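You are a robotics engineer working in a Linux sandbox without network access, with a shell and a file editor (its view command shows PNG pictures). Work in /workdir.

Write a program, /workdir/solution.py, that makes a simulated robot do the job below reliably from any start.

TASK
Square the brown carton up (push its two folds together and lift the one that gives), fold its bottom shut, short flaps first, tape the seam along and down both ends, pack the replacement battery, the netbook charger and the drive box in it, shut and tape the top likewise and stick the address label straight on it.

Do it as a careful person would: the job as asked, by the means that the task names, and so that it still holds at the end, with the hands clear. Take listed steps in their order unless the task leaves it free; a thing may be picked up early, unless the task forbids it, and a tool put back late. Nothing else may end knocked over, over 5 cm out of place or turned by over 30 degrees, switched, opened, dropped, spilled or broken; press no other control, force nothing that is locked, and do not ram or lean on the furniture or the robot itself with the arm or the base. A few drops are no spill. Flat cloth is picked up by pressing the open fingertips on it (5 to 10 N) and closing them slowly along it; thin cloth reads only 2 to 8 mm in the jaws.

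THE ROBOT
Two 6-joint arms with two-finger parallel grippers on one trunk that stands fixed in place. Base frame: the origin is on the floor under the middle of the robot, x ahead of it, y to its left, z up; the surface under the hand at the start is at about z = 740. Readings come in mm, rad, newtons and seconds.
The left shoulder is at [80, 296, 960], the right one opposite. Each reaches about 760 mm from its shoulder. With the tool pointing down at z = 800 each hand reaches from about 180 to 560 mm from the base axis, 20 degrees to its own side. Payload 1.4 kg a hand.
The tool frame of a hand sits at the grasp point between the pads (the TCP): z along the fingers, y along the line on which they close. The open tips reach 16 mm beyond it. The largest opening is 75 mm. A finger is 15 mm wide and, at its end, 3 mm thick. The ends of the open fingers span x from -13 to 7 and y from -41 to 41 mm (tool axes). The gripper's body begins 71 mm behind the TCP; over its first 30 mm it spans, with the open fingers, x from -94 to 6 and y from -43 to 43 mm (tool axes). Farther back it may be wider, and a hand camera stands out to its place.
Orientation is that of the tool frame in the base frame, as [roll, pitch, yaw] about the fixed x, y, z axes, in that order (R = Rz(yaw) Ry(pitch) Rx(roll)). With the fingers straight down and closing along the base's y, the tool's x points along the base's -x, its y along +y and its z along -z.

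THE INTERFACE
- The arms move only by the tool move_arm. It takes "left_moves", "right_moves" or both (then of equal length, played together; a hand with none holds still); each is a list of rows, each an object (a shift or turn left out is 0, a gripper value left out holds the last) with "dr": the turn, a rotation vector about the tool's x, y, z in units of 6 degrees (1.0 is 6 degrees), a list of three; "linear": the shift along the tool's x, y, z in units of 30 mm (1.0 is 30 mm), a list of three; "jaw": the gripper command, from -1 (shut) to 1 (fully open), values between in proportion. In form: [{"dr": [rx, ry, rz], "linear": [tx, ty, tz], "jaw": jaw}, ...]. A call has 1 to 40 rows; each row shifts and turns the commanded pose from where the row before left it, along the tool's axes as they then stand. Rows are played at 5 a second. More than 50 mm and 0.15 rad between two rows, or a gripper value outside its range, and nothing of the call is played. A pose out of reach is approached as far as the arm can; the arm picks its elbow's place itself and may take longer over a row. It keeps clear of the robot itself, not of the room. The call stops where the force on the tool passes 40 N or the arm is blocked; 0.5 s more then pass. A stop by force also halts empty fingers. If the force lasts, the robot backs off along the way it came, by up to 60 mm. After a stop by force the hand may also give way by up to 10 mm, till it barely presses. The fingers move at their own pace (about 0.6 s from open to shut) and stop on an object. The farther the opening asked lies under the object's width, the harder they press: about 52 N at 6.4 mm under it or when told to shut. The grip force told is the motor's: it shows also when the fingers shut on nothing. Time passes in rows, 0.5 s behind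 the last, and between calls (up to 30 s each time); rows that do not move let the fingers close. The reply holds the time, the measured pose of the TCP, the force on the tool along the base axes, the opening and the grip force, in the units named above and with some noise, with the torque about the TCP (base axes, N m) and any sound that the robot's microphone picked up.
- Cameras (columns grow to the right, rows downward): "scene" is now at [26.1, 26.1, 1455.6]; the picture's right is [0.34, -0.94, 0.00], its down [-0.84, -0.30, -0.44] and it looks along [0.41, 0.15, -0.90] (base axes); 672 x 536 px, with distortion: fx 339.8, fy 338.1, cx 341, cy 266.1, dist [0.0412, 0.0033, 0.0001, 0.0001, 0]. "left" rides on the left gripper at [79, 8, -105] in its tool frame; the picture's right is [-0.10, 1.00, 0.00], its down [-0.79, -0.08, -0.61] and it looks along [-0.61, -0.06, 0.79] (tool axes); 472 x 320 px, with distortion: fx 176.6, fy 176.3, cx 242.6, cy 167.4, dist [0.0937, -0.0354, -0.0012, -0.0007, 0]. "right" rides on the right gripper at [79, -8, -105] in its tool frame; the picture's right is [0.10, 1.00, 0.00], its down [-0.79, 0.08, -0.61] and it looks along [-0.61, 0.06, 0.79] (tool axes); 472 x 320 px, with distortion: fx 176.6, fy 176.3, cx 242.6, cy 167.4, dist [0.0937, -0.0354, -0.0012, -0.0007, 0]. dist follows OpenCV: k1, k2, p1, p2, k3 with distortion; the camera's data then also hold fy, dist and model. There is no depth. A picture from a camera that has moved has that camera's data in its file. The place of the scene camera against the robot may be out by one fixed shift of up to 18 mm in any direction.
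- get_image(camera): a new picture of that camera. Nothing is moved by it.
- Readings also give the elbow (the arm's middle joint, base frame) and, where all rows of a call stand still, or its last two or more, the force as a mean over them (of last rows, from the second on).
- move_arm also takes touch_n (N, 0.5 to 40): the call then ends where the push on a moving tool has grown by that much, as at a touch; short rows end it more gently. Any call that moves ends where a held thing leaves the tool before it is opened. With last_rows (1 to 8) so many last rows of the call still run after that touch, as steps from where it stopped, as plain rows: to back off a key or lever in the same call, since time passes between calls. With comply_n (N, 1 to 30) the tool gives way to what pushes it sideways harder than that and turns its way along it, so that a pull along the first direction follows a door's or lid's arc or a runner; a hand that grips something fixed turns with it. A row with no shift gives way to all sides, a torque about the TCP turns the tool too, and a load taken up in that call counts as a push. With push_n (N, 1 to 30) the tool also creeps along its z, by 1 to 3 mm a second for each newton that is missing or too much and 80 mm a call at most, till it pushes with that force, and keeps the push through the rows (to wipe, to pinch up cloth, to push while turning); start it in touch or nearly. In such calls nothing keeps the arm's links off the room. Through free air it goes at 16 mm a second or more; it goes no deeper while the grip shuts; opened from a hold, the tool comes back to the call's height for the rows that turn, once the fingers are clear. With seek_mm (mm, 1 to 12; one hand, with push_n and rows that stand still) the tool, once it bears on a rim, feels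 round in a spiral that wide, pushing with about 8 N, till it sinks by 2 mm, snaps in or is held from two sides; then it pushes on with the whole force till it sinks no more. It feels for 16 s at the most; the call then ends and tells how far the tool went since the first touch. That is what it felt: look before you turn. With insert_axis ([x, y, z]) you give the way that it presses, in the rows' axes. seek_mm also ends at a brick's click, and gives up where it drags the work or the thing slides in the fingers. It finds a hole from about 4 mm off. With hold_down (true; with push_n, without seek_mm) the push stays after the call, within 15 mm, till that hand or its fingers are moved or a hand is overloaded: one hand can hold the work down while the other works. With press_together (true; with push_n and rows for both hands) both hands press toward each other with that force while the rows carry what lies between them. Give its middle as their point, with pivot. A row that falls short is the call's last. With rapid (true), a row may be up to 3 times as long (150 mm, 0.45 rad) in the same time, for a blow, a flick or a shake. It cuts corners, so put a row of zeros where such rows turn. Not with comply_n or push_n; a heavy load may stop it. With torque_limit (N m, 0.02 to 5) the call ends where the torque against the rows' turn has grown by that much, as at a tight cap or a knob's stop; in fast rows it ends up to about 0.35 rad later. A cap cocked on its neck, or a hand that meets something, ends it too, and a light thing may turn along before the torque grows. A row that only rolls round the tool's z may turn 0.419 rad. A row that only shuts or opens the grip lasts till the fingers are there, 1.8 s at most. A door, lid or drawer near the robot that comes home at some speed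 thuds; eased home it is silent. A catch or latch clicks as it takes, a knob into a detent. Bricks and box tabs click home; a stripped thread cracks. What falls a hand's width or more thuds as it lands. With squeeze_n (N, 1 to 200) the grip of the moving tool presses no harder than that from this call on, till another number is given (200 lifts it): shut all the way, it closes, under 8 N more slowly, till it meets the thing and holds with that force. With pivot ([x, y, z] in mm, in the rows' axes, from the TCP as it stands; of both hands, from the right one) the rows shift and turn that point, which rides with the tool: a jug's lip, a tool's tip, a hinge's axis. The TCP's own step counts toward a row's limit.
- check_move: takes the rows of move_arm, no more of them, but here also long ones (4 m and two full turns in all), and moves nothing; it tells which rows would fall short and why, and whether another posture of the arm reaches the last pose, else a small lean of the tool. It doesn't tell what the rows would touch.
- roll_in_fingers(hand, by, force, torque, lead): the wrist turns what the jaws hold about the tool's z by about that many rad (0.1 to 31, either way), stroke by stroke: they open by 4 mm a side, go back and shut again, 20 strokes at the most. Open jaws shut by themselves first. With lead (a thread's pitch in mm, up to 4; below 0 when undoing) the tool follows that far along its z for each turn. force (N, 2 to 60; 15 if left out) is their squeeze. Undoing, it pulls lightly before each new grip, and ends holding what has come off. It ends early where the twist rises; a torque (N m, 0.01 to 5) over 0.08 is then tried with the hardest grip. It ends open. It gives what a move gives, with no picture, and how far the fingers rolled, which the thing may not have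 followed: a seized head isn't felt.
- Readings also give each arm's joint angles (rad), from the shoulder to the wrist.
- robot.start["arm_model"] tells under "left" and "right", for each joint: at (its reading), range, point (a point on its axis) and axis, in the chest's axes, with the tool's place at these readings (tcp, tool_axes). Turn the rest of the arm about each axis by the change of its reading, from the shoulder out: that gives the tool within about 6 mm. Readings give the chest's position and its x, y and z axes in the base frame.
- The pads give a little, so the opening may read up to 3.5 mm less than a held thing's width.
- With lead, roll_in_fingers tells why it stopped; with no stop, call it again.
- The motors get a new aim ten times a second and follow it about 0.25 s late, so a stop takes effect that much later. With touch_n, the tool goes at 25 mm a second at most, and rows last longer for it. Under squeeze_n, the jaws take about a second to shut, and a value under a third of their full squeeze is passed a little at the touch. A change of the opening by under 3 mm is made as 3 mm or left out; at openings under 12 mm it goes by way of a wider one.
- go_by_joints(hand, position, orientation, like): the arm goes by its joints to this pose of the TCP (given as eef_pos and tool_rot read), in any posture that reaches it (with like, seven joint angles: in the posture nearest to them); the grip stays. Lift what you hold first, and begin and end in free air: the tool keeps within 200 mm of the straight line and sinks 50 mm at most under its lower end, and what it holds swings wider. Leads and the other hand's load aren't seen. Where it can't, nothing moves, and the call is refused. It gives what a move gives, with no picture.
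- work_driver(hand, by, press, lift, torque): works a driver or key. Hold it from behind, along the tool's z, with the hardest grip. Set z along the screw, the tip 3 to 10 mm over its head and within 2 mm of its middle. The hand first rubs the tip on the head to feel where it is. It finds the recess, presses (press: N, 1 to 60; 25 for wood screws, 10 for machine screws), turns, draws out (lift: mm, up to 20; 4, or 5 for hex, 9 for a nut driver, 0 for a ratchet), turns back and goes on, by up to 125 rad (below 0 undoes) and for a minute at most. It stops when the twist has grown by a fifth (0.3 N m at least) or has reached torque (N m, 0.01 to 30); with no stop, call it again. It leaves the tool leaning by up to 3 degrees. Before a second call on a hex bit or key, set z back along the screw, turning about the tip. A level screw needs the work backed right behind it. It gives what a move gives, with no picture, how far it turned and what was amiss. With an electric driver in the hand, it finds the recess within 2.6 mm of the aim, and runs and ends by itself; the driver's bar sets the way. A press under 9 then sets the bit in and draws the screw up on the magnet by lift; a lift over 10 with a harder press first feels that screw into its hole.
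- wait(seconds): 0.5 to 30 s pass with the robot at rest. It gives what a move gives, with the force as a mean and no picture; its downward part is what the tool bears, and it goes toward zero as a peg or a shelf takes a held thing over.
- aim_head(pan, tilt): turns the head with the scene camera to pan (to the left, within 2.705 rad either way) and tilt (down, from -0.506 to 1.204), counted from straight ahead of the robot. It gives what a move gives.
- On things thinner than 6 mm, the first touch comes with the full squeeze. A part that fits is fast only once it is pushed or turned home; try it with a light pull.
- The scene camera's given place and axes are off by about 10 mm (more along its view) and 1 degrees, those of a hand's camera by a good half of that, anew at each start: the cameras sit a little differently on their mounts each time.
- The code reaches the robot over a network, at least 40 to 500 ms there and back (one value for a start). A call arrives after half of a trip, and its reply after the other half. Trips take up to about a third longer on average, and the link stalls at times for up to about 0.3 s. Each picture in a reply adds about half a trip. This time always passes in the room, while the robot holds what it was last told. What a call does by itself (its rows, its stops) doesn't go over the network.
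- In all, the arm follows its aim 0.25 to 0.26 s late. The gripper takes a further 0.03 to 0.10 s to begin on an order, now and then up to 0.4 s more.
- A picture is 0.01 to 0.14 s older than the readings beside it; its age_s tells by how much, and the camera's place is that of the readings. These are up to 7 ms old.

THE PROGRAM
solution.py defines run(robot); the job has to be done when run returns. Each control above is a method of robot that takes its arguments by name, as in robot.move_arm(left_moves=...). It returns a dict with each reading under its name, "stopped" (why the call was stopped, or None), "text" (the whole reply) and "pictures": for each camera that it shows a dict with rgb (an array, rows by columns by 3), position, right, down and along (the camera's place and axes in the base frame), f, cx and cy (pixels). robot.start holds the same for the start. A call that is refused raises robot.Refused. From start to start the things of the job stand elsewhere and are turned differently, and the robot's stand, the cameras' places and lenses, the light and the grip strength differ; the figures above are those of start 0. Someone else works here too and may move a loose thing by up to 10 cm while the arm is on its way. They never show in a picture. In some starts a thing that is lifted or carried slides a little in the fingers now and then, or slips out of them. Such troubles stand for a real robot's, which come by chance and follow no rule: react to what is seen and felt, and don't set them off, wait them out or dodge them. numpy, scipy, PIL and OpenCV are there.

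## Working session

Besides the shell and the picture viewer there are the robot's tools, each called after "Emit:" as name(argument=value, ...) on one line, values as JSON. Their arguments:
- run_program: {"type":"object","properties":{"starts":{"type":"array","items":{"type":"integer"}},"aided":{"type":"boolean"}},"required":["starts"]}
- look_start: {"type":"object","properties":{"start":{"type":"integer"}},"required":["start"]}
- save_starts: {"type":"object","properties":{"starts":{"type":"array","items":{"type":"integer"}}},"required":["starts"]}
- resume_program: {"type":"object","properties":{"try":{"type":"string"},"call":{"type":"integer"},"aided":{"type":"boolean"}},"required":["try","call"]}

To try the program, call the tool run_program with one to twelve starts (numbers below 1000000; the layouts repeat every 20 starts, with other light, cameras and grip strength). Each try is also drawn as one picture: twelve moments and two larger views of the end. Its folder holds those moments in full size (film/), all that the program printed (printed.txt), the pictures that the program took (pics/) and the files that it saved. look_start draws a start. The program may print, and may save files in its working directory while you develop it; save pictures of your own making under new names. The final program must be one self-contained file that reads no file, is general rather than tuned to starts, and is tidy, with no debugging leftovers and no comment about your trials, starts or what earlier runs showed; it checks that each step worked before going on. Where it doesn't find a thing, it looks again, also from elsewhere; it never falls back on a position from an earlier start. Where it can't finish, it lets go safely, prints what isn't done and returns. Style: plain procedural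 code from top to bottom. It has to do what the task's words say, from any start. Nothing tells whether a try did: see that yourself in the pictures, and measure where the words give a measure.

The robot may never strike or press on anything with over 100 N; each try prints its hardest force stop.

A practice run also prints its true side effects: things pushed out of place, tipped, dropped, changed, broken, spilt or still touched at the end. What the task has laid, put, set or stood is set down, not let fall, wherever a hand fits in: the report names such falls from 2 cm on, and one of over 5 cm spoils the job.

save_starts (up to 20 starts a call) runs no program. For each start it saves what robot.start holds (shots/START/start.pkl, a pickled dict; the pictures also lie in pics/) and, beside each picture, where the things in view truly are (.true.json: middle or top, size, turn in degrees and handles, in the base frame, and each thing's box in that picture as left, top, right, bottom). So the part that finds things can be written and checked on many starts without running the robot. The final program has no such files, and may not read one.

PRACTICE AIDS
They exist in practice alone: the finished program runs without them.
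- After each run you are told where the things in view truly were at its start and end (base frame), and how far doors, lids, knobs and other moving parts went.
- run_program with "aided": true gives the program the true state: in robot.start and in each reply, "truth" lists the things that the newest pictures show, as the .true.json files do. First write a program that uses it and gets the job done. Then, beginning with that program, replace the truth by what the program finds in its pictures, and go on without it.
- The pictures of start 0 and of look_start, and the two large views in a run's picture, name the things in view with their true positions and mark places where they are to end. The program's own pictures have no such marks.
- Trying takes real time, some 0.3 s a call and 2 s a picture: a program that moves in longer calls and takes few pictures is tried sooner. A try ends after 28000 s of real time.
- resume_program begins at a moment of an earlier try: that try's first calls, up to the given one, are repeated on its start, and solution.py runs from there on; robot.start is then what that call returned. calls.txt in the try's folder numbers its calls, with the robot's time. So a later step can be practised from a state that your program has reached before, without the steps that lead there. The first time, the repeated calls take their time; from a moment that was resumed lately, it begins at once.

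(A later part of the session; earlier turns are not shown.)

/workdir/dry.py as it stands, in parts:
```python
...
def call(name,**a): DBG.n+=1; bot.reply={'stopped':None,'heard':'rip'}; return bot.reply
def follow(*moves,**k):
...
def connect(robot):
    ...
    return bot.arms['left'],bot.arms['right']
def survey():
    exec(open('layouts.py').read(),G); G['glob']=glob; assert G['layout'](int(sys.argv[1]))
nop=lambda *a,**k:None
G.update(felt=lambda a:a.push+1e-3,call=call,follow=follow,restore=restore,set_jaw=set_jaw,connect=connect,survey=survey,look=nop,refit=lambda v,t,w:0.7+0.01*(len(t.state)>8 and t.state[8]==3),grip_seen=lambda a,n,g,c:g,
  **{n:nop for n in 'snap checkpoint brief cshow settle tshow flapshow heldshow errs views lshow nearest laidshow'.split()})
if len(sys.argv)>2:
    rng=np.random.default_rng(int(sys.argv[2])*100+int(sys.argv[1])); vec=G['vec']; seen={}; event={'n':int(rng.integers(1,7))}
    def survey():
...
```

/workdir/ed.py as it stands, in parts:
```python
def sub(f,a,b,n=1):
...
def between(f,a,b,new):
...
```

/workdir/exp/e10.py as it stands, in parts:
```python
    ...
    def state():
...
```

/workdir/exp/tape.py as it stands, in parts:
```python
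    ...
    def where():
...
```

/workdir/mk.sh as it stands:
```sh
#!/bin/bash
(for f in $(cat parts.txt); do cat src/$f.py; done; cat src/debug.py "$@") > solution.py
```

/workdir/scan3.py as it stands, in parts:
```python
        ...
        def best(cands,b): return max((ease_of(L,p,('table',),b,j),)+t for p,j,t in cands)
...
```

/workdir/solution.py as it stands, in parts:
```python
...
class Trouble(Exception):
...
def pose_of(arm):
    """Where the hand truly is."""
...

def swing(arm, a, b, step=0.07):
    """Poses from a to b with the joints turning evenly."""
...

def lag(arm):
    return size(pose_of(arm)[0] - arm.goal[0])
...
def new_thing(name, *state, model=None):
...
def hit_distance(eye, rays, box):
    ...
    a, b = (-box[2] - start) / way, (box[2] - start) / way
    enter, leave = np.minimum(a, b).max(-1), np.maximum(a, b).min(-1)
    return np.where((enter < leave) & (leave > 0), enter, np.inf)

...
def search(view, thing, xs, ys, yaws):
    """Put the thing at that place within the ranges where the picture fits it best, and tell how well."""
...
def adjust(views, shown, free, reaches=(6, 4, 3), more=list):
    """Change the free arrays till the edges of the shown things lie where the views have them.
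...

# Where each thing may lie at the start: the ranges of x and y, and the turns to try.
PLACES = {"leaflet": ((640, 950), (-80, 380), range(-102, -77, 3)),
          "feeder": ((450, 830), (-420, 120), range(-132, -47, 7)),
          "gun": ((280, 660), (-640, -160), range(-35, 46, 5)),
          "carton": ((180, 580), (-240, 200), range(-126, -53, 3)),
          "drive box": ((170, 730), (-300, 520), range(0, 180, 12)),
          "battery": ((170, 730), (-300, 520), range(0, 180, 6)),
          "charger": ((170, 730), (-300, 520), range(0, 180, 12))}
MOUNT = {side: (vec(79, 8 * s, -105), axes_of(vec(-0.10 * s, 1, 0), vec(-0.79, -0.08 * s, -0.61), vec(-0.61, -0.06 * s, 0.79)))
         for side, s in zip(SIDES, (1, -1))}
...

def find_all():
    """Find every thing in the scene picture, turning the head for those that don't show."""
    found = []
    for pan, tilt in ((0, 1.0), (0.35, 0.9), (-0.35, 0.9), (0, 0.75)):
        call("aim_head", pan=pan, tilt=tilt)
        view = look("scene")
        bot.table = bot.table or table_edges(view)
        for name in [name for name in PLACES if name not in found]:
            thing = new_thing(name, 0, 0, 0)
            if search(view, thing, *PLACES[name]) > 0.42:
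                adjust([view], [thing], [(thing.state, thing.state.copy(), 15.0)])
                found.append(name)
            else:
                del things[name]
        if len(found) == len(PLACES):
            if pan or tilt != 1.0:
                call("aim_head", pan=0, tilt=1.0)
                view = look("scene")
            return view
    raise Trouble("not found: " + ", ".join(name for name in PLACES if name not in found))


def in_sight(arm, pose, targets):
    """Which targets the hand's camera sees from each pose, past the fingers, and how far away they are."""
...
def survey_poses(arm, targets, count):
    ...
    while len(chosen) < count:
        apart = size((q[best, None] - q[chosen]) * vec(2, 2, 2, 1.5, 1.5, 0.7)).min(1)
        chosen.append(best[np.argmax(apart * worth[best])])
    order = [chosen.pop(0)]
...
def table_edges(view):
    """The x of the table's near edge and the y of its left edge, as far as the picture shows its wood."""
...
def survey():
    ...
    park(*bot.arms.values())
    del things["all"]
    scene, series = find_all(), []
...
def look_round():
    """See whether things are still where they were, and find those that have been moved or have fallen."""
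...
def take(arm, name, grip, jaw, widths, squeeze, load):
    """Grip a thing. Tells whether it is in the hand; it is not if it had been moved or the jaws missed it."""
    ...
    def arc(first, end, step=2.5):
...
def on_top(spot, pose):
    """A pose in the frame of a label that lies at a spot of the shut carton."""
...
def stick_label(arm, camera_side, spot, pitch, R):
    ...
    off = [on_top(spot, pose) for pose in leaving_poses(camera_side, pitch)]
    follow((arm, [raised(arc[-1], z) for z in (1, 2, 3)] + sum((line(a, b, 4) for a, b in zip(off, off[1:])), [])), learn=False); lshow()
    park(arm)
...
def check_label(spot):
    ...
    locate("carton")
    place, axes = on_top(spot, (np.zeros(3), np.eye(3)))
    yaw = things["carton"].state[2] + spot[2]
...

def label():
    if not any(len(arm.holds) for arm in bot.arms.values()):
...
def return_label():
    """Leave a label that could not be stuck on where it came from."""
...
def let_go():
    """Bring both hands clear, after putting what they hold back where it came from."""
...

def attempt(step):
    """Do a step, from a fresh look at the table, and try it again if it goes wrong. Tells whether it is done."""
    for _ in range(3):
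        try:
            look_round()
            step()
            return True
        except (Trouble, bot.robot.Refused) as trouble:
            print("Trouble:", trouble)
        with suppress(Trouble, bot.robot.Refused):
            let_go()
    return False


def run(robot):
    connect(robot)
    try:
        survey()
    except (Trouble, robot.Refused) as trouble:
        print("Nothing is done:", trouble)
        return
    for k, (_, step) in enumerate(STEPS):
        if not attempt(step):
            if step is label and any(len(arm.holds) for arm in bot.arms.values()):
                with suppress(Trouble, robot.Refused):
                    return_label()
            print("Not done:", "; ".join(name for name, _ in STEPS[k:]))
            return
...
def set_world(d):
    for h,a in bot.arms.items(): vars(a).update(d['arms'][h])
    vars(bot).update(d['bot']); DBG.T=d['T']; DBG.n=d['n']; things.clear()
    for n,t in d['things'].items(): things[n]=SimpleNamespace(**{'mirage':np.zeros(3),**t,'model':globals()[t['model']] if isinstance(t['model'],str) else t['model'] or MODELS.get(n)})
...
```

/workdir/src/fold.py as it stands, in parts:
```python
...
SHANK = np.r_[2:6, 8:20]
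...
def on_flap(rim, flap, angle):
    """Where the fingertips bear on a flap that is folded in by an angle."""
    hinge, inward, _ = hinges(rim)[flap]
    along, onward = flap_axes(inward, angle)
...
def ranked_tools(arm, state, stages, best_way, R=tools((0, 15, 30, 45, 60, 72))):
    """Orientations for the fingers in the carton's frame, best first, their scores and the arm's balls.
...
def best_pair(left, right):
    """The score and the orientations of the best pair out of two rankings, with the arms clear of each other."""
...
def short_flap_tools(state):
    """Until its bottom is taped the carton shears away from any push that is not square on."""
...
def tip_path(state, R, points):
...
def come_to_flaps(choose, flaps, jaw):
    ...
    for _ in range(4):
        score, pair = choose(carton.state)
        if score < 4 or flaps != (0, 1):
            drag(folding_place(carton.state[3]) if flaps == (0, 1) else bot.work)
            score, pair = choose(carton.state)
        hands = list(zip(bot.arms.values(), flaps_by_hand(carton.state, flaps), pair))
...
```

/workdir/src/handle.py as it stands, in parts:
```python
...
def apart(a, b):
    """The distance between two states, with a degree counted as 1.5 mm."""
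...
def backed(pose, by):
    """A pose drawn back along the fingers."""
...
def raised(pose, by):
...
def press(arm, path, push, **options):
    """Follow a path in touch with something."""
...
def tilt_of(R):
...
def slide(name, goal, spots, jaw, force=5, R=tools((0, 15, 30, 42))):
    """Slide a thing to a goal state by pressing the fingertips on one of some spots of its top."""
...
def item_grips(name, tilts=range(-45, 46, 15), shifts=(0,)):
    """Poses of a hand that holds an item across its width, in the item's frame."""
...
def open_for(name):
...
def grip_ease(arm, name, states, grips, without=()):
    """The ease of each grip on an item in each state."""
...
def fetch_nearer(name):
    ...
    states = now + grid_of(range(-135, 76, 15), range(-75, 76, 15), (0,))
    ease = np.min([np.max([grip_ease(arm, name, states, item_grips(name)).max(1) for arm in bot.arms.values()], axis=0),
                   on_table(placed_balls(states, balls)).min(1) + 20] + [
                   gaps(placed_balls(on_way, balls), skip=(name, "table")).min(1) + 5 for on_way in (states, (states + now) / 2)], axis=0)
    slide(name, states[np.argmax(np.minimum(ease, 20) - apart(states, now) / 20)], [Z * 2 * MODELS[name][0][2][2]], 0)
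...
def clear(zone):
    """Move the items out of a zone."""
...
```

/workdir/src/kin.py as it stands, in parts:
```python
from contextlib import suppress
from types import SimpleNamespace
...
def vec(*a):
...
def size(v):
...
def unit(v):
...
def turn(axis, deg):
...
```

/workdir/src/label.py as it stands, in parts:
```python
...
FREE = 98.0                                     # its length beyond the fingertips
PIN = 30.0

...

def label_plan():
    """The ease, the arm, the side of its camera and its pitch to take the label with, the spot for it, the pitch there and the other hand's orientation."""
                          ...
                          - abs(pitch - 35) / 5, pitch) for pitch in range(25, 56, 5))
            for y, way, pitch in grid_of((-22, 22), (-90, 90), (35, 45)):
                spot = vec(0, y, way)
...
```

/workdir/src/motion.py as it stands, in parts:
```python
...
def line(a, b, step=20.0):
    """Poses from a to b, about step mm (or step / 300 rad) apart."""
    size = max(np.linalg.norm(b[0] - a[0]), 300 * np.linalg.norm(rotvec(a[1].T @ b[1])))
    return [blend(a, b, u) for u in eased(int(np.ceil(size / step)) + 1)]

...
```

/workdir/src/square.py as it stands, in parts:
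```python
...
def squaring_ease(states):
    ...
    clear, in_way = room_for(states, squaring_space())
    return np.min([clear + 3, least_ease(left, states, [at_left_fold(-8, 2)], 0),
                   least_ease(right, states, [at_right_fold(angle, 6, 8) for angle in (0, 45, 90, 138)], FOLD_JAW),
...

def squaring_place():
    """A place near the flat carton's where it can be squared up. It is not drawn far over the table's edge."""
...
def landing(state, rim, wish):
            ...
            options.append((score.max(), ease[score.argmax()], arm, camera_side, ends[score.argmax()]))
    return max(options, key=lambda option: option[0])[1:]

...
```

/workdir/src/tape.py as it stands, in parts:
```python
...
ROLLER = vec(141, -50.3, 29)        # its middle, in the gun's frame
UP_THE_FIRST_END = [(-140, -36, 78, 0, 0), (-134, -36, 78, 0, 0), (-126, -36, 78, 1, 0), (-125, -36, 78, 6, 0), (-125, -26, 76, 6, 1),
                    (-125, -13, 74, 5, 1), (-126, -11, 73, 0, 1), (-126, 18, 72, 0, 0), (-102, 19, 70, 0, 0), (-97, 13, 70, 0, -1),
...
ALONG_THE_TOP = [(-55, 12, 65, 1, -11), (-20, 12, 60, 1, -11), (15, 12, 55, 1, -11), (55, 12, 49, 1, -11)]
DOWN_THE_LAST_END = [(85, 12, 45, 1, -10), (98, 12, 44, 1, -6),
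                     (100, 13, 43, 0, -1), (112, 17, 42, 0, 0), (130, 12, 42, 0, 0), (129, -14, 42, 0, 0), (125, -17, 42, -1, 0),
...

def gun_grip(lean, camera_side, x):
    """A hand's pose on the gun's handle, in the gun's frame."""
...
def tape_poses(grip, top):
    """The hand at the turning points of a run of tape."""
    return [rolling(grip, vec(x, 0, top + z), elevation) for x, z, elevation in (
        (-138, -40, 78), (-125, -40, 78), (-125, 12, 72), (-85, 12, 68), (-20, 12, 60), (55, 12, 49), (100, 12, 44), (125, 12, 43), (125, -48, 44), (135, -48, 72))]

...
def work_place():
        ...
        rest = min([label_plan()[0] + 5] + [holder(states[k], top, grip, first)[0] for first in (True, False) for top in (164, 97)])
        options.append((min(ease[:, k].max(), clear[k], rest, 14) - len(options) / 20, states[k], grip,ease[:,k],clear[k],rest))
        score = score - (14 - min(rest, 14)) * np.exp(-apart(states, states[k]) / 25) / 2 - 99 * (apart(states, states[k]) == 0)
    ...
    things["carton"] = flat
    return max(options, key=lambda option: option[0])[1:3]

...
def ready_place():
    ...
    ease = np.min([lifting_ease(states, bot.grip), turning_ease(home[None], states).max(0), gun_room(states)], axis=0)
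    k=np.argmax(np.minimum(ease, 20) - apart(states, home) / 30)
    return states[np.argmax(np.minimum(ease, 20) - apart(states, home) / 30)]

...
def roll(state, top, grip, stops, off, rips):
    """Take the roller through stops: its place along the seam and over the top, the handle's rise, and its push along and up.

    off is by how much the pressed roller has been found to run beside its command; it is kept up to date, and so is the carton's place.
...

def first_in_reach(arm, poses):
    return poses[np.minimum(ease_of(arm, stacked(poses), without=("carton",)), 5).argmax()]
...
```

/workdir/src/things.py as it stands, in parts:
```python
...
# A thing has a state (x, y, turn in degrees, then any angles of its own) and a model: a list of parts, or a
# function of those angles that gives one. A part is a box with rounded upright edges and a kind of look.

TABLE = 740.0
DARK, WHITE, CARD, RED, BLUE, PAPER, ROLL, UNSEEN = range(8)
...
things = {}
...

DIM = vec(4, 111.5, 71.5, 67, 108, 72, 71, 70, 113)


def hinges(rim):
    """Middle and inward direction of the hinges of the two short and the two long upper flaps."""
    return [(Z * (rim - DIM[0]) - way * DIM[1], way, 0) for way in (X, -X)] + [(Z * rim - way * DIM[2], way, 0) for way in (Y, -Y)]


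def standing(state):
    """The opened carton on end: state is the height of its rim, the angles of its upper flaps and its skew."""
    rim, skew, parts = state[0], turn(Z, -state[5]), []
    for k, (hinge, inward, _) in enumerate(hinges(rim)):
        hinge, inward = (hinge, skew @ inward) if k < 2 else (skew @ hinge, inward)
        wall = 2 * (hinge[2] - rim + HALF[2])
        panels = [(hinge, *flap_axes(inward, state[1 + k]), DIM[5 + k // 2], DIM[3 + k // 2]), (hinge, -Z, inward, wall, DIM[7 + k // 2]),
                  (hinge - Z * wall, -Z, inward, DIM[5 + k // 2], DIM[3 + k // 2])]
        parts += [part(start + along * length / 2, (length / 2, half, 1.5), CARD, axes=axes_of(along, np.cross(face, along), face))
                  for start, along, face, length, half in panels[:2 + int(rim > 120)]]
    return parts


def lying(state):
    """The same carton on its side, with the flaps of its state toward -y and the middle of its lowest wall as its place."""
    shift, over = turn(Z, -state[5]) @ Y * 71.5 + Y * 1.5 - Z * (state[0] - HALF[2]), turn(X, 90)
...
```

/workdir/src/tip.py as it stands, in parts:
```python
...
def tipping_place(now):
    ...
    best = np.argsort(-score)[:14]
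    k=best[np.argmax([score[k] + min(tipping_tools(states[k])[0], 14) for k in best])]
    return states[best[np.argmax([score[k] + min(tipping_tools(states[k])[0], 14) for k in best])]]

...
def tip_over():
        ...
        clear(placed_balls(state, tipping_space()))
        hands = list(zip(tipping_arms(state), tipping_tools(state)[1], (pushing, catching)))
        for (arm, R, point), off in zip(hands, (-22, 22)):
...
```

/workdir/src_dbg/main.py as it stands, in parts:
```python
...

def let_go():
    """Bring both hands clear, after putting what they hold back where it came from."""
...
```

```bash
cd /workdir; for f in $(cat parts.txt); do awk -v f=$f 'length($0)>136{print f":"NR":"length($0)": "$0}' src/$f.py; done; cat ed.py; cat t61.py
```

```text
motion:13:142: bot = SimpleNamespace(robot=None, reply=None, arms={}, scene_cal=np.zeros(6), table=None, home=None, fallen=set(), heard="", rips=np.zeros(3))
motion:105:151:     """For each pose of a path: the aim that makes up for load, friction and lag, the way each joint is driven, and an aim that just bears the load."""
motion:116:150:         aims.append((pose_at(arm, bearing + drive * stiction(arm, q, pushes[i]) + LAG * (speed[i] + speed[i + 1]) / 2), drive, pose_at(arm, bearing)))
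motion:184:142:     """Move hands along paths of true poses, a pose a row. Each move is (arm, path) or (arm, path, push). Tells why they stopped, if they did.
motion:245:141:     """Correct hands until they are at their goals. What is learnt from a hand that does not come nearer is dropped: it touches something."""
things:52:138:         panels = [(hinge, *flap_axes(inward, state[1 + k]), DIM[5 + k // 2], DIM[3 + k // 2]), (hinge, -Z, inward, wall, DIM[7 + k // 2]),
room:93:141:         clearance.append(np.min([gaps(balls[:, :near], partner, touching + without).min(-1), gaps(balls[:, near:], partner, without).min(-1),
vision:177:138:     profile = sum(sample(view.colours, (pixels + k * along)[:, None] + offsets[:, None] * normal[:, None], 1) for k in (-1.5, 0, 1.5)) / 3
handle:183:146:     return max(ways, key=lambda way: min(room_for(way[1:-1], footprint)[0].min(), on_table(way).min() - 50, 22) - size(way - straight).max() / 20)
handle:213:160:         ease = {side: np.min([ease_of(arm, raised(ends, z), (name, "table"), NOBODY, jaw) for z in (0, 50)], axis=(0, 1)).clip(None, 20) - tilt_of(poses[1]) / 8
handle:336:138:     return np.minimum(*[ease_of(arm, pose, ("table",), NOBODY, open_for(name), without + (name,)) for pose in (poses, backed(poses, 55))])
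handle:345:138:                    gaps(placed_balls(on_way, balls), skip=(name, "table")).min(1) + 5 for on_way in (states, (states + now) / 2)], axis=0)
handle:357:146:     ease = [grip_ease(bot.arms["left"], name, states, grips, ITEMS + ("carton",)).max(1) for grips in (bot.packing_grips[name], item_grips(name))]
handle:369:144:     cost = apart(states, now) / 100 + np.clip(50 - room, 0, 30) / 6 + sum(3 * (thing_gap(spread, things[item]).min(1) < 35) for item in movable)
square:17:140:     fold = vec(110 + x, 0, z) + 140 * turn(-Y, angle)[:, 0] + np.interp(angle, [0, 90], [0, 3]) * X - np.interp(angle, [20, 90], [0, 4]) * Z
square:74:149:                    6 + np.maximum(least_ease(right, states, fork_poses(1, 161)[1::3], 58), least_ease(left, states, fork_poses(-1, 161)[1::3], 58))],
square:172:147:     follow((left, line(left.goal, placed(state, at_left_fold(-7, 15)), 10)), (right, line(right.goal, placed(state, at_right_fold(0, 7, 15)), 10)))
square:228:143:     ends = np.vstack([grid_of(range(290, 451, 20), range(-140, 221, 20), 15 * (round(state[2] / 15) + np.arange(-8, 9))), facing(state, wish)])
square:253:150:     ease = np.max([least_ease(arm, states, fork_poses(camera_side, now[3])[::3], 58) for arm in bot.arms.values() for camera_side in (1, -1)], axis=0)
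fold:37:152:         ease = np.min([ease, ease_of(arm, pose, ("table",), NOBODY, 0, ITEMS + ("carton",)), 10 + 3 * gap[:, SHANK].min(1), gap[:, 20:].min(1)], axis=0)
fold:84:150:         fold = [(standing([state[3], 90, 90, max(a, 0) * (flap == 2), max(a, 0) * (flap == 3), 0]), on_flap(state[3], flap, a)) for a in (-20, 0, 90)]
fold:94:145:     return states[np.argmax([min(short_flap_tools(np.r_[state, rim])[0], gap, 16) - k / 3 for k, (state, gap) in enumerate(zip(states, clear))])]
fold:103:141:         grips = np.c_[shift, side * (71.5 - inset), 0 * side + carton.state[3] + 48], turn(Y, lean) @ tool_axes(-Z, X * camera_side[:, None])
fold:145:140:         ease += [ease_of(arm, poses, (), NOBODY, 36, ("carton",)), thing_gap(body(arm, joints_for(arm, *poses)[0], 36), others).min(-1) + 4]
fold:154:153:     scores = {side: pinch_ease(arm, carton.state, flap, grips).clip(None, 18) - np.abs(lean) / 15 - np.abs(shift) / 20 for side, arm in bot.arms.items()}
fold:186:160:     before, after = np.interp([last, angle], *(([state[4 + flap], 45 + max(state[4 + flap], 0) * 0.6], [0, 5.6]) if flap < 2 else ([0, 18, 30], [0, 8.5, 7.5])))
fold:190:137:     return arm, tip_path(state, R, [on_flap(state[3], flap, a) for a in np.linspace(last, angle, 4)[1:]]), push * min(1, 14 / size(push))
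tape:12:137:                      (125, -19, 42, -6, 0), (125, -32, 43, -6, -1), (125, -44, 44, -6, -1), (126, -42, 46, -1, 0), (127, -40, 58, -1, 0),
tape:22:145: ASTRIDE = np.array([turn(Y, lean) @ tool_axes(-Z, X * side) for lean in range(-45, 46, 15) for side in (1, -1)])     # a finger on each long flap
tape:34:164:         (-138, -40, 78), (-125, -40, 78), (-125, 12, 72), (-85, 12, 68), (-20, 12, 60), (55, 12, 49), (100, 12, 44), (125, 12, 43), (125, -48, 44), (135, -48, 72))]
tape:42:141:     """The holding hand pushes against the roller, lest the carton tip. It needs more to hold the flaps down too, and on the empty carton."""
tape:58:153:     ease = np.minimum(*[ease_of(bot.arms["left"], placed(state, raised(poses, z)), (), partner, 40 * first, ITEMS + ("carton", "gun")) for z in (0, 50)])
tape:70:139:     ease = np.array([least_ease(with_gun(grip), states, tape_poses(grip, 164) + tape_poses(grip, 97), 22, (), ("gun",)) for grip in grips])
tape:89:148:     return np.minimum(*[ease_of(bot.arms["right"], pose, ("table",), NOBODY, 50, ITEMS + ("gun", "carton")) for pose in (poses, backed(poses, 55))])
tape:138:170:             slide("gun", np.r_[now[:2] + unit(gun_home()[:2] - now[:2]) * 110, now[2]], [vec(35 + x, 9 + y, 55) for x, y in ((-22, 0), (22, 0), (0, 22), (0, -22))], 0, 7)
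tape:171:146:     return apart(state, bot.work) < 14 or 2 < min(least_ease(with_gun(bot.grip), state[None, :3], tape_poses(bot.grip, top), 22, (), ("gun",))[0],
tape:210:157:     stopped = follow((left, line(left.goal, first, 5), -Z * 7), ramp=68, learn=False) or press(left, [first] * 5, holding_push(state, top, True), slack=True)
tip:33:142:     return best_pair(ranked_tools(pusher, state, pushes, Y - Z), ranked_tools(catcher, state, catches, -Y - Z * 0.7, tools((45, 52, 60), 15)))
tip:46:138:     states = now[:3] + np.vstack([grid_of(range(-160, 41, 20), range(-180, 181, 20), np.arange(-30, 31, 10) + half) for half in (0, 180)])
tip:60:141:     """Whether the carton still stands bottom up: lying, it has nearly the same outline, but no strip on top that is redder than the card."""
pack:10:149:     """Ways to lay an item in a slot of the carton, leaning away from the wall: the grips, the item's poses, the hand's clearance and their costs."""
pack:49:154:     scores = np.array([np.min([packing_score(bot.arms["left"], states, name, laying(name, slot * mirror)).max(1) for name, slot in SLOTS.items()], axis=0)
pack:101:153:     reachable = {side: scores[side] + np.minimum(grip_ease(arm, name, things[name].state[None], way[0])[0] - 6, 0) * 2 for side, arm in bot.arms.items()}
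label:58:156:     """The ease, the arm, the side of its camera and its pitch to take the label with, the spot for it, the pitch there and the other hand's orientation."""
label:62:161:             taking = max((min(ease_of(arm, placed(things["feeder"].state, stacked(peeling_poses(camera_side, pitch))), ("feeder",), NOBODY, 30, ITEMS).min(), 18)
main:21:140:     """Move the items that lie where the carton will be needed, or where it will bar the way to them, while all are still easy to get at."""
main:64:141: STEPS = (("plan the work", plan_places), ("make room", make_room), ("square the carton up", square_up), ("stand it bottom up", stand_on_end),
def sub(f,a,b,n=1):
    f='src/'+f+'.py'; s=open(f).read(); assert s.count(a)>=1,(f,a); open(f,'w').write(s.replace(a,b) if n==0 else s.replace(a,b,n))
def between(f,a,b,new):
    f='src/'+f+'.py'; s=open(f).read(); i=s.index(a); j=s.index(b,i) if b else len(s); open(f,'w').write(s[:i]+new+s[j:])
exec(open('off.py').read())
def face(v,k,top):
    o,F=frame_of(things['carton'].state)
    if k==0:
        xs,ys=np.meshgrid(np.arange(-125,125,.5),np.arange(80,-80,-.5)); P=o+np.dstack([xs,ys,xs*0+top])@F.T
    else:
        ys,zs=np.meshgrid(np.arange(-80,80,.5),np.arange(top+15,top-145,-.5)); P=o+np.dstack([ys*0+113*k,ys*k,zs])@F.T
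    im=sample(v.rgb[:,:,::-1].copy(),project(v,camera_pose(v),P)); im=cv2.convertScaleAbs(im,alpha=150/np.median(im[100:220,40:120].max(-1)))
    if k:
        for z in range(0,130,10): cv2.line(im,(0,(15+z)*2),(20 if z%50==0 else 10,(15+z)*2),(255,255,255))
    return im
if __name__=='__main__':
  rows=[]
  for f in sys.argv[1:]:
    v=load_view(f); t=things['carton']
    if callable(t.model): t=new_thing('carton',*t.state[:3],model=taped(t.state[3]))
    top=164 if max(p[0][2] for p in t.model)>120 else 97
    refit(v,t,35); k=1 if frame_of(t.state)[1][0,0]<0 else -1
    rows.append(np.hstack([face(v,0,top),face(v,k,top)]))
  cv2.imwrite('tmp/m.png',np.vstack([np.hstack(rows[i:i+2]) for i in range(0,len(rows),2)]))
```

```bash
cd /workdir; cat > tmp/e.py <<'EOF'
from ed import *
sub('kin','from contextlib import suppress','''"""Square a flat carton up, shut and tape its bottom, pack three things in it, shut and tape its top and label it.

The things are found by fitting box models to the edges in the cameras' pictures, which also calibrates cameras and arms.
Every place and grip is chosen by its ease: the clearance and joint room that a model of the arms gives it.
The steps of the job are listed in STEPS, at the end."""

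from contextlib import suppress''')
sub('motion','''scene_cal=np.zeros(6), table=None, home=None, fallen=set(), heard="", rips=np.zeros(3))''','''scene_cal=np.zeros(6), table=None,
                      home=None, fallen=set(), heard="", rips=np.zeros(3))''')
sub('motion','''    """For each pose of a path: the aim that makes up for load, friction and lag, the way each joint is driven, and an aim that just bears the load."""''',
'''    """For each pose of a path: the aim that makes up for load, friction and lag, the way each joint is driven,
    and an aim that just bears the load."""''')
sub('motion','''        aims.append((pose_at(arm, bearing + drive * stiction(arm, q, pushes[i]) + LAG * (speed[i] + speed[i + 1]) / 2), drive, pose_at(arm, bearing)))''',
'''        leading = bearing + drive * stiction(arm, q, pushes[i]) + LAG * (speed[i] + speed[i + 1]) / 2
        aims.append((pose_at(arm, leading), drive, pose_at(arm, bearing)))''')
sub('motion','''a pose a row. Each move is (arm, path) or (arm, path, push). Tells why they stopped, if they did.

    The jaws go from the width ramp to their own. The robot takes an arm that ends far from its aim for blocked,
    so with slack, or under a load, a call ends with an aim that leaves the joints to their friction."""''','''a pose a row. Tells why they stopped, if they did.

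    Each move is (arm, path) or (arm, path, push). The jaws go from the width ramp to their own.
    The robot takes an arm that ends far from its aim for blocked, so with slack, or under a load,
    a call ends with an aim that leaves the joints to their friction."""''')
sub('motion','''    """Correct hands until they are at their goals. What is learnt from a hand that does not come nearer is dropped: it touches something."""''',
'''    """Correct hands until they are at their goals. A hand that does not come nearer touches something, and teaches nothing."""''')
sub('motion','''    size = max(np.linalg.norm(b[0] - a[0]), 300 * np.linalg.norm(rotvec(a[1].T @ b[1])))
    return [blend(a, b, u) for u in eased(int(np.ceil(size / step)) + 1)]''','''    length = max(size(b[0] - a[0]), 300 * size(rotvec(a[1].T @ b[1])))
    return [blend(a, b, u) for u in eased(int(np.ceil(length / step)) + 1)]''')
between('things','DIM = vec(','def lying','''def hinges(rim):
    """Middle and inward direction of the hinges of the two short and the two long upper flaps."""
    return [(Z * (rim - 4) - way * 111.5, way) for way in (X, -X)] + [(Z * rim - way * 71.5, way) for way in (Y, -Y)]


def standing(state):
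    """The opened carton on end: state is the height of its rim, the angles of its upper flaps and its skew."""
    rim, skew, parts = state[0], turn(Z, -state[5]), []
    for k, (hinge, inward) in enumerate(hinges(rim)):
        hinge, inward = (hinge, skew @ inward) if k < 2 else (skew @ hinge, inward)
        flap_length, flap_half, wall_half = (72, 67, 70) if k < 2 else (71, 108, 113)
        wall = 2 * (hinge[2] - rim + HALF[2])
        panels = [(hinge, *flap_axes(inward, state[1 + k]), flap_length, flap_half), (hinge, -Z, inward, wall, wall_half),
                  (hinge - Z * wall, -Z, inward, flap_length, flap_half)]
        parts += [part(start + along * length / 2, (length / 2, half, 1.5), CARD, axes=axes_of(along, np.cross(face, along), face))
                  for start, along, face, length, half in panels[:2 + int(rim > 120)]]
    return parts


''')
sub('fold','hinge, inward, _ = hinges','hinge, inward = hinges',0)
sub('things','''# function of those angles that gives one. A part is a box with rounded upright edges and a kind of look.
''','''# function of those angles that gives one. A part is a box with rounded upright edges and a kind of look.
# The opened carton's rim is 161 mm high while it stands on its unfolded top flaps, and 94 mm once it stands on its bottom.
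''')
sub('room','''        clearance.append(np.min([gaps(balls[:, :near], partner, touching + without).min(-1), gaps(balls[:, near:], partner, without).min(-1),
                                 trunk_gap(arm, batch, jaw) - 5], axis=0))''','''        clearance.append(np.min([gaps(balls[:, :near], partner, touching + without).min(-1),
                                 gaps(balls[:, near:], partner, without).min(-1), trunk_gap(arm, batch, jaw) - 5], axis=0))''')
sub('vision','''    profile = sum(sample(view.colours, (pixels + k * along)[:, None] + offsets[:, None] * normal[:, None], 1) for k in (-1.5, 0, 1.5)) / 3''',
'''    across = offsets[:, None] * normal[:, None]
    profile = sum(sample(view.colours, (pixels + k * along)[:, None] + across, 1) for k in (-1.5, 0, 1.5)) / 3''')
sub('handle','''    return max(ways, key=lambda way: min(room_for(way[1:-1], footprint)[0].min(), on_table(way).min() - 50, 22) - size(way - straight).max() / 20)''',
'''    room = np.array([min(room_for(way[1:-1], footprint)[0].min(), on_table(way).min() - 50, 22) for way in ways])
    return ways[np.argmax(room - size(ways - straight).max(1) / 20)]''')
sub('handle','''        ease = {side: np.min([ease_of(arm, raised(ends, z), (name, "table"), NOBODY, jaw) for z in (0, 50)], axis=(0, 1)).clip(None, 20) - tilt_of(poses[1]) / 8
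                for side, arm in bot.arms.items()}''','''        ease = {side: np.min([ease_of(arm, raised(ends, z), (name, "table"), NOBODY, jaw) for z in (0, 50)], axis=(0, 1))
                .clip(None, 20) - tilt_of(poses[1]) / 8 for side, arm in bot.arms.items()}''')
sub('handle','''    return np.minimum(*[ease_of(arm, pose, ("table",), NOBODY, open_for(name), without + (name,)) for pose in (poses, backed(poses, 55))])''',
'''    return np.minimum(*[ease_of(arm, backed(poses, by), ("table",), NOBODY, open_for(name), without + (name,)) for by in (0, 55)])''')
sub('handle','''    ease = np.min([np.max([grip_ease(arm, name, states, item_grips(name)).max(1) for arm in bot.arms.values()], axis=0),
                   on_table(placed_balls(states, balls)).min(1) + 20] + [
                   gaps(placed_balls(on_way, balls), skip=(name, "table")).min(1) + 5 for on_way in (states, (states + now) / 2)], axis=0)''',
'''    gripping = np.max([grip_ease(arm, name, states, item_grips(name)).max(1) for arm in bot.arms.values()], axis=0)
    room = [gaps(placed_balls(on_way, balls), skip=(name, "table")).min(1) + 5 for on_way in (states, (states + now) / 2)]
    ease = np.min([gripping, on_table(placed_balls(states, balls)).min(1) + 20] + room, axis=0)''')
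sub('handle','''    ease = [grip_ease(bot.arms["left"], name, states, grips, ITEMS + ("carton",)).max(1) for grips in (bot.packing_grips[name], item_grips(name))]''',
'''    ease = [grip_ease(bot.arms["left"], name, states, grips, ITEMS + ("carton",)).max(1)
            for grips in (bot.packing_grips[name], item_grips(name))]''')
sub('handle','''    cost = apart(states, now) / 100 + np.clip(50 - room, 0, 30) / 6 + sum(3 * (thing_gap(spread, things[item]).min(1) < 35) for item in movable)
''','''    cost = apart(states, now) / 100 + np.clip(50 - room, 0, 30) / 6
    cost += sum(3 * (thing_gap(spread, things[item]).min(1) < 35) for item in movable)
''')
sub('square','''    fold = vec(110 + x, 0, z) + 140 * turn(-Y, angle)[:, 0] + np.interp(angle, [0, 90], [0, 3]) * X - np.interp(angle, [20, 90], [0, 4]) * Z
''','''    fold = vec(110 + x, 0, z) + 140 * turn(-Y, angle)[:, 0]
    fold += vec(np.interp(angle, [0, 90], [0, 3]), 0, np.interp(angle, [20, 90], [0, -4]))
''')
between('square','''    return np.min([clear + 3, least_ease(left''','def squaring_place','''    raising = least_ease(right, states, [at_right_fold(angle, 6, 8) for angle in (0, 45, 90, 138)], FOLD_JAW)
    forking = np.maximum(*[least_ease(arm, states, fork_poses(side, 161)[1::3], 58) for arm, side in ((right, 1), (left, -1))])
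    return np.min([clear + 3, least_ease(left, states, [at_left_fold(-8, 2)], 0), raising, forking + 6], axis=0), in_way


''')
sub('square','''placed(state, at_left_fold(-7, 15)), 10)), (right, line(''','''placed(state, at_left_fold(-7, 15)), 10)),
           (right, line(''')
sub('square','''    ends = np.vstack([grid_of(range(290, 451, 20), range(-140, 221, 20), 15 * (round(state[2] / 15) + np.arange(-8, 9))), facing(state, wish)])''',
'''    turns = 15 * (round(state[2] / 15) + np.arange(-8, 9))
    ends = np.vstack([grid_of(range(290, 451, 20), range(-140, 221, 20), turns), facing(state, wish)])''')
sub('square','''fork_poses(camera_side, now[3])[::3], 58) for arm in''','''fork_poses(camera_side, now[3])[::3], 58)
                   for arm in''')
sub('fold','''ITEMS + ("carton",)), 10 + 3 * gap[:, SHANK].min(1), gap''','''ITEMS + ("carton",)),
                       10 + 3 * gap[:, SHANK].min(1), gap''')
sub('fold','''on_flap(state[3], flap, a)) for a in (-20, 0, 90)]''','''on_flap(state[3], flap, a))
                for a in (-20, 0, 90)]''')
sub('fold','''    return states[np.argmax([min(short_flap_tools(np.r_[state, rim])[0], gap, 16) - k / 3 for k, (state, gap) in enumerate(zip(states, clear))])]''',
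'''    ease = np.minimum([short_flap_tools(np.r_[state, rim])[0] for state in states], clear)
    return states[np.argmax(np.minimum(ease, 16) - np.arange(len(states)) / 3)]''')
sub('fold','''        grips = np.c_[shift, side * (71.5 - inset), 0 * side + carton.state[3] + 48], turn(Y, lean) @ tool_axes(-Z, X * camera_side[:, None])''',
'''        grips = (np.c_[shift, side * (71.5 - inset), 0 * side + carton.state[3] + 48],
                 turn(Y, lean) @ tool_axes(-Z, X * camera_side[:, None]))''')
sub('fold','''        ease += [ease_of(arm, poses, (), NOBODY, 36, ("carton",)), thing_gap(body(arm, joints_for(arm, *poses)[0], 36), others).min(-1) + 4]''',
'''        ease.append(ease_of(arm, poses, (), NOBODY, 36, ("carton",)))
        ease.append(thing_gap(body(arm, joints_for(arm, *poses)[0], 36), others).min(-1) + 4)''')
sub('fold','''np.abs(shift) / 20 for side, arm in bot.arms.items()}''','''np.abs(shift) / 20
              for side, arm in bot.arms.items()}''')
sub('fold','''    before, after = np.interp([last, angle], *(([state[4 + flap], 45 + max(state[4 + flap], 0) * 0.6], [0, 5.6]) if flap < 2 else ([0, 18, 30], [0, 8.5, 7.5])))''',
'''    rest = state[4 + flap]
    angles, newtons = ([rest, 45 + max(rest, 0) * 0.6], [0, 5.6]) if flap < 2 else ([0, 18, 30], [0, 8.5, 7.5])
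    before, after = np.interp([last, angle], angles, newtons)''')
sub('fold','''    return arm, tip_path(state, R, [on_flap(state[3], flap, a) for a in np.linspace(last, angle, 4)[1:]]), push * min(1, 14 / size(push))''',
'''    path = tip_path(state, R, [on_flap(state[3], flap, a) for a in np.linspace(last, angle, 4)[1:]])
    return arm, path, push * min(1, 14 / size(push))''')
sub('fold','''            score, pair = choose(carton.state)
        hands''','''            score, pair = choose(carton.state)
        if pair is None:
            raise Trouble("the flaps are out of reach")
        hands''')
between('tape','DOWN_THE_LAST_END =','def gun_grip','''DOWN_THE_LAST_END = [(85, 12, 45, 1, -10), (98, 12, 44, 1, -6), (100, 13, 43, 0, -1), (112, 17, 42, 0, 0), (130, 12, 42, 0, 0),
                     (129, -14, 42, 0, 0), (125, -17, 42, -1, 0), (125, -19, 42, -6, 0), (125, -32, 43, -6, -1), (125, -44, 44, -6, -1),
                     (126, -42, 46, -1, 0), (127, -40, 58, -1, 0), (135, -40, 72, 0, 0), (160, -35, 72, 0, 0)]


''')
sub('tape','''UP_THE_FIRST_END = [''','''
# The roller's stops: its place along the seam and over the top, the handle's rise in degrees, and its push along and up in N.
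UP_THE_FIRST_END = [''')
sub('tape','''    """Take the roller through stops: its place along the seam and over the top, the handle's rise, and its push along and up.
''','''    """Take the roller through some of its stops.
''')
sub('tape','''ASTRIDE = np.array([turn(Y, lean) @ tool_axes(-Z, X * side) for lean in range(-45, 46, 15) for side in (1, -1)])     # a finger on each long flap''',
'''
# Orientations with a finger on each long flap.
ASTRIDE = np.array([turn(Y, lean) @ tool_axes(-Z, X * side) for lean in range(-45, 46, 15) for side in (1, -1)])''')
sub('tape','''    return [rolling(grip, vec(x, 0, top + z), elevation) for x, z, elevation in (
        (-138, -40, 78), (-125, -40, 78), (-125, 12, 72), (-85, 12, 68), (-20, 12, 60), (55, 12, 49), (100, 12, 44), (125, 12, 43), (125, -48, 44), (135, -48, 72))]''',
'''    points = ((-138, -40, 78), (-125, -40, 78), (-125, 12, 72), (-85, 12, 68), (-20, 12, 60),
              (55, 12, 49), (100, 12, 44), (125, 12, 43), (125, -48, 44), (135, -48, 72))
    return [rolling(grip, vec(x, 0, top + z), elevation) for x, z, elevation in points]''')
sub('tape','''"""The holding hand pushes against the roller, lest the carton tip. It needs more to hold the flaps down too, and on the empty carton."""''',
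'''"""The holding hand pushes against the roller, lest the carton tip; harder to hold the flaps down too, and on the empty carton."""''')
sub('tape','''ITEMS + ("carton", "gun")) for z in (0, 50)])''','''ITEMS + ("carton", "gun"))
                        for z in (0, 50)])''')
sub('tape','''22, (), ("gun",)) for grip in grips])''','''22, (), ("gun",))
                     for grip in grips])''')
sub('tape',''', states[k], grip,ease[:,k],clear[k],rest))''',''', states[k], grip))''')
sub('tape','''key=lambda option: option[0])[1:3]''','''key=lambda option: option[0])[1:]''')
sub('tape','''    return np.minimum(*[ease_of(bot.arms["right"], pose, ("table",), NOBODY, 50, ITEMS + ("gun", "carton")) for pose in (poses, backed(poses, 55))])''',
'''    return np.minimum(*[ease_of(bot.arms["right"], backed(poses, by), ("table",), NOBODY, 50, ITEMS + ("gun", "carton"))
                        for by in (0, 55)])''')
sub('tape','''    k=np.argmax(np.minimum(ease, 20) - apart(states, home) / 30)
''','')
sub('tape','''            slide("gun", np.r_[now[:2] + unit(gun_home()[:2] - now[:2]) * 110, now[2]], [vec(35 + x, 9 + y, 55) for x, y in ((-22, 0), (22, 0), (0, 22), (0, -22))], 0, 7)''',
'''            on_hub = [vec(35 + x, 9 + y, 55) for x, y in ((-22, 0), (22, 0), (0, 22), (0, -22))]
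            slide("gun", np.r_[now[:2] + unit(gun_home()[:2] - now[:2]) * 110, now[2]], on_hub, 0, 7)''')
between('tape','    return apart(state, bot.work) < 14 or','def first_in_reach','''    rolling_ease = least_ease(with_gun(bot.grip), state[None, :3], tape_poses(bot.grip, top), 22, (), ("gun",))[0]
    holding_ease = min(holder(state[:3], top, bot.grip, first)[0] for first in (True, False))
    return apart(state, bot.work) < 14 or min(rolling_ease, holding_ease) > 2


''')
sub('tape','''ramp=68, learn=False) or press(left''','''ramp=68, learn=False)
    stopped = stopped or press(left''')
sub('tip','''    return best_pair(ranked_tools(pusher, state, pushes, Y - Z), ranked''','''    return best_pair(ranked_tools(pusher, state, pushes, Y - Z),
                     ranked''')
sub('tip','''    states = now[:3] + np.vstack([grid_of(range(-160, 41, 20), range(-180, 181, 20), np.arange(-30, 31, 10) + half) for half in (0, 180)])''',
'''    states = now[:3] + np.vstack([grid_of(range(-160, 41, 20), range(-180, 181, 20), np.arange(-30, 31, 10) + half)
                                  for half in (0, 180)])''')
sub('tip','''    k=best[np.argmax([score[k] + min(tipping_tools(states[k])[0], 14) for k in best])]
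''','')
sub('tip','''"""Whether the carton still stands bottom up: lying, it has nearly the same outline, but no strip on top that is redder than the card."""''',
'''"""Whether the carton still stands bottom up. Lying, it has nearly the same outline, but no redder strip along its top."""''')
sub('tip','''        hands = list(zip(tipping_arms(state), tipping_tools(state)[1], (pushing, catching)))''','''        pair = tipping_tools(state)[1]
        if pair is None:
            raise Trouble("the carton is out of reach for tipping")
        hands = list(zip(tipping_arms(state), pair, (pushing, catching)))''')
sub('pack','''    """Ways to lay an item in a slot of the carton, leaning away from the wall: the grips, the item's poses, the hand's clearance and their costs."""''',
'''    """Ways to lay an item in a slot, leaning away from the wall: the grips, the item's poses, the hand's clearance and their costs."""''')
sub('pack','''laying(name, slot * mirror)).max(1) for name, slot in SLOTS.items()], axis=0)
                       for mirror in mirrors])''','''laying(name, slot * mirror)).max(1)
                               for name, slot in SLOTS.items()], axis=0) for mirror in mirrors])''')
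sub('pack','''[0] - 6, 0) * 2 for side, arm''','''[0] - 6, 0) * 2
                 for side, arm''')
between('label','''    """The ease, the arm, the side of its camera and its pitch to take''','            for y, way, pitch in grid_of','''    """The ease and the way to label: the arm, the side of its camera and its pitch at the feeder, the spot on the carton,
    the pitch there and the other hand's orientation."""
    options = []
    for arm in bot.arms.values():
        for camera_side in (1, -1):
            taking = max((min(peeling_ease(arm, camera_side, pitch), 18) - abs(pitch - 35) / 5, pitch) for pitch in range(25, 56, 5))
''')
sub('label','def label_plan():','''def peeling_ease(arm, camera_side, pitch):
    return ease_of(arm, placed(things["feeder"].state, stacked(peeling_poses(camera_side, pitch))), ("feeder",), NOBODY, 30, ITEMS).min()


def label_plan():''')
sub('label','PIN = 30.0','PIN = 30.0                                      # where the other hand pins it down')
sub('main','''"""Move the items that lie where the carton will be needed, or where it will bar the way to them, while all are still easy to get at."""''',
'''"""While all items are still easy to get at, move those that lie where the carton will be, or will bar the way to them."""''')
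between('main','STEPS = (','def let_go','''STEPS = (("plan the work", plan_places),
         ("make room", make_room),
         ("square the carton up", square_up),
         ("stand it bottom up", stand_on_end),
         ("fold the bottom's short flaps", shut_short_flaps),
         ("fold the bottom's long flaps", shut_long_flaps),
         ("lay the tape gun ready", ready_the_gun),
         ("tape the bottom", tape),
         ("tip the carton over", tip_over),
         ("stand it upright", stand_on_end),
         ("pack it", pack),
         ("fold the top's short flaps", shut_short_flaps),
         ("fold the top's long flaps", shut_long_flaps),
         ("tape the top", tape),
         ("put the tape gun back", put_the_gun_back),
         ("stick the label on", label))


''')
EOF
PYTHONPATH=. python tmp/e.py; cat > tmp/unused.py <<'EOF'
import ast,re,sys,builtins
s=''.join(open(f'src/{f}.py').read() for f in open('parts.txt').read().split()); t=ast.parse(s)
names=[]
for n in t.body:
    if isinstance(n,(ast.FunctionDef,ast.ClassDef)): names.append(n.name)
    elif isinstance(n,ast.Assign): names+=[x.id for x in ast.walk(n.targets[0]) if isinstance(x,ast.Name)]
    elif isinstance(n,(ast.Import,ast.ImportFrom)): names+=[a.asname or a.name for a in n.names]
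loads={x.id for x in ast.walk(t) if isinstance(x,ast.Name) and isinstance(x.ctx,ast.Load)}
print('unused',[n for n in names if n not in loads],'dups',{n for n in names if names.count(n)>1})
for f in t.body:
    if isinstance(f,ast.FunctionDef):
        st={x.id for x in ast.walk(f) if isinstance(x,ast.Name) and isinstance(x.ctx,ast.Store)}|{x.arg for x in ast.walk(f) if isinstance(x,ast.arg)}|{x.name for x in ast.walk(f) if isinstance(x,(ast.FunctionDef,ast.ExceptHandler)) and x is not f}
        ld={x.id for x in ast.walk(f) if isinstance(x,ast.Name) and isinstance(x.ctx,ast.Load)}
        u=st-ld-{'_',None}; und=ld-st-set(names)-set(dir(builtins)); sh=(st&set(names))
        if u or und or sh: print(f.name,'unused',u or '','UNDEF',und or '','shadows',sh or '')
print([(i,len(l)) for i,l in enumerate(s.split('\n')) if len(l)>136], len(s.split('\n')))
EOF
python tmp/unused.py
```

```text
unused ['run'] dups set()
inverse unused  UNDEF  shadows {'swing', 'roll'}
swing unused  UNDEF  shadows {'size'}
settle unused  UNDEF  shadows {'within'}
hit_distance unused  UNDEF  shadows {'leave'}
open_pixels unused  UNDEF  shadows {'clear'}
outline unused  UNDEF  shadows {'within'}
edge_marks unused  UNDEF  shadows {'reach', 'within'}
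adjust unused  UNDEF  shadows {'reach'}
survey_poses unused  UNDEF  shadows {'apart'}
refit unused  UNDEF  shadows {'reach'}
tools unused  UNDEF  shadows {'roll'}
room_for unused  UNDEF  shadows {'clear'}
squaring_ease unused  UNDEF  shadows {'clear'}
folding_place unused  UNDEF  shadows {'clear'}
work_place unused  UNDEF  shadows {'clear'}
tipping_place unused  UNDEF  shadows {'clear'}
packing_place unused  UNDEF  shadows {'clear'}
snug unused  UNDEF  shadows {'swing'}
check_label unused {'axes'} UNDEF  shadows {'label'}
[(2702, 137)] 2943
```

```bash
cd /workdir; grep -n "swing(" src/{motion,room,handle,square,fold,tape,tip,pack,label,main,survey}.py; cat > tmp/e.py <<'EOF'
from ed import *
import re
between('motion','def swing(','def lag(','')
for f in open('parts.txt').read().split():
    p=f'src/{f}.py'; s=open(p).read()
    s=re.sub(r'(?<![\w.])clear\(','clear_zone(',s); s=re.sub(r'(?<![\w.])within\(','in_frame(',s); s=re.sub(r'(?<![\w.])reach\(','reach_to(',s)
    s=re.sub(r'(?<![\w.])roll\(','run_roller(',s)
    open(p,'w').write(s)
sub('vision','''    enter, leave = np.minimum(a, b).max(-1), np.maximum(a, b).min(-1)
    return np.where((enter < leave) & (leave > 0), enter, np.inf)''','''    near, far = np.minimum(a, b).max(-1), np.maximum(a, b).min(-1)
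    return np.where((near < far) & (far > 0), near, np.inf)''')
sub('survey','''        apart = size((q[best''','''        unlike = size((q[best''')
sub('survey','apart * worth','unlike * worth')
sub('label','def label():','def apply_label():')
sub('label','''    place, axes = on_top(spot, (np.zeros(3), np.eye(3)))''','''    place = on_top(spot, (np.zeros(3), np.eye(3)))[0]''')
sub('label','''    follow((arm, [raised(arc[-1], z) for z in (1, 2, 3)] + sum(''','''    follow((arm, [raised(arc[-1], z) for z in (1, 2, 3)] + sum(''')
sub('main','"stick the label on", label)','"stick the label on", apply_label)')
sub('main','STEPS = (("plan the work"','STEPS = (("find the things", survey),\n         ("plan the work"')
between('main','def attempt(step):',None,'''def attempt(step):
    """Do a step, from a fresh look at the table, and try it again if it goes wrong. Tells whether it is done."""
    faults = Trouble, bot.robot.Refused, ValueError         # the last comes from a search that is left with no choice
    for _ in range(3):
        try:
            if step is not survey:
                look_round()
            step()
            return True
        except faults as fault:
            print("Trouble:", fault)
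        with suppress(*faults):
            let_go()
    if step is apply_label and label_in_hand():
        with suppress(*faults):
            return_label()
    return False


def run(robot):
    connect(robot)
    for k, (_, step) in enumerate(STEPS):
        if not attempt(step):
            print("Not done:", "; ".join(name for name, _ in STEPS[k:]))
            return
    print("The carton is packed, taped and labelled.")
''')
sub('label','''def apply_label():
    if not any(len(arm.holds) for arm in bot.arms.values()):''','''def label_in_hand():
    return any(len(arm.holds) and not arm.held for arm in bot.arms.values())


def apply_label():
    if not label_in_hand():''')
sub('survey','''# Where each thing may lie at the start: the ranges of x and y, and the turns to try.''','''# Where each thing is looked for first, and then: the ranges of x and y, and the turns to try.''')
sub('survey','''MOUNT = {''','''ANYWHERE = (170, 950), (-640, 520), range(-180, 180, 8)
HEAD_TURNS = (0, 1.0), (0.35, 0.9), (-0.35, 0.9), (0, 0.75)
MOUNT = {''')
between('survey','def find_all():','def in_sight','''def find_all():
    """Find every thing in the scene picture. For those that don't show, the head turns, and then the whole table is searched."""
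    for k, (pan, tilt) in enumerate(HEAD_TURNS * 2):
        call("aim_head", pan=pan, tilt=tilt)
        view, widely = look("scene"), k >= len(HEAD_TURNS)
        bot.table = bot.table or table_edges(view)
        for name in [name for name in PLACES if name not in things]:
            thing = new_thing(name, 0, 0, 0)
            if search(view, thing, *(ANYWHERE if widely else PLACES[name])) > (0.5 if widely else 0.42):
                adjust([view], [thing], [(thing.state, thing.state.copy(), 15.0)])
            else:
                del things[name]
        if len(things) == len(PLACES):
            if (pan, tilt) != HEAD_TURNS[0]:
                call("aim_head", pan=HEAD_TURNS[0][0], tilt=HEAD_TURNS[0][1])
                view = look("scene")
            return view
    raise Trouble("not found: " + ", ".join(name for name in PLACES if name not in things))


''')
sub('survey','''def survey():
    new_thing("all"''','''def survey():
    """Find the things and calibrate the robot on them. Until they are found, the hands keep off all the room that they may take."""
    for cal in [bot.scene_cal] + [arm.cal for arm in bot.arms.values()]:
        cal[:] = 0
    for arm in bot.arms.values():
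        arm.goal = pose_of(arm)
    new_thing("all"''')
sub('survey','''    del things["all"]''','''    things.clear()''')
EOF
PYTHONPATH=. python tmp/e.py; python tmp/unused.py; cat > final.sh <<'EOF'
#!/bin/bash
(for f in $(cat parts.txt); do cat src/$f.py; done) > solution.py
EOF
chmod +x final.sh; ./final.sh; awk 'length($0)>136{print NR": "$0}' solution.py; cat exp/whole.py alldry.sh; grep -h "dry end" tmp/d{0,1,2,3}.txt; ls -la tmp/d0.txt; pgrep -f dry.py | wc -l
```

```text
src/motion.py:231:def swing(arm, a, b, step=0.07):
unused ['run'] dups set()
[(2699, 137)] 2942
2700:     return ease_of(arm, placed(things["feeder"].state, stacked(peeling_poses(camera_side, pitch))), ("feeder",), NOBODY, 30, ITEMS).min()
def run(robot): whole(robot)
#!/bin/bash
export OMP_NUM_THREADS=1 OPENBLAS_NUM_THREADS=1
echo "$@" | tr ' ' '\n' | xargs -P2 -I{} sh -c 'python dry.py {} > tmp/d{}.txt 2>&1'
for s in "$@"; do echo "L$s moves $(grep -c '^move ' tmp/d$s.txt) $(tail -1 tmp/d$s.txt) | $(grep '^work' tmp/d$s.txt | cut -c1-70)"; grep '!!\|Trouble\|Not done\|Error' tmp/d$s.txt | grep -v "take_label.*fixed -\?[0-2] " | cut -c1-150 | head -6; done
dry end, calls 492 cpu 46
dry end, calls 456 cpu 42
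dry end, calls 465 cpu 46
dry end, calls 465 cpu 47
-rw-r--r-- 1 agent agent 8234 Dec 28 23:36 tmp/d0.txt
5
```

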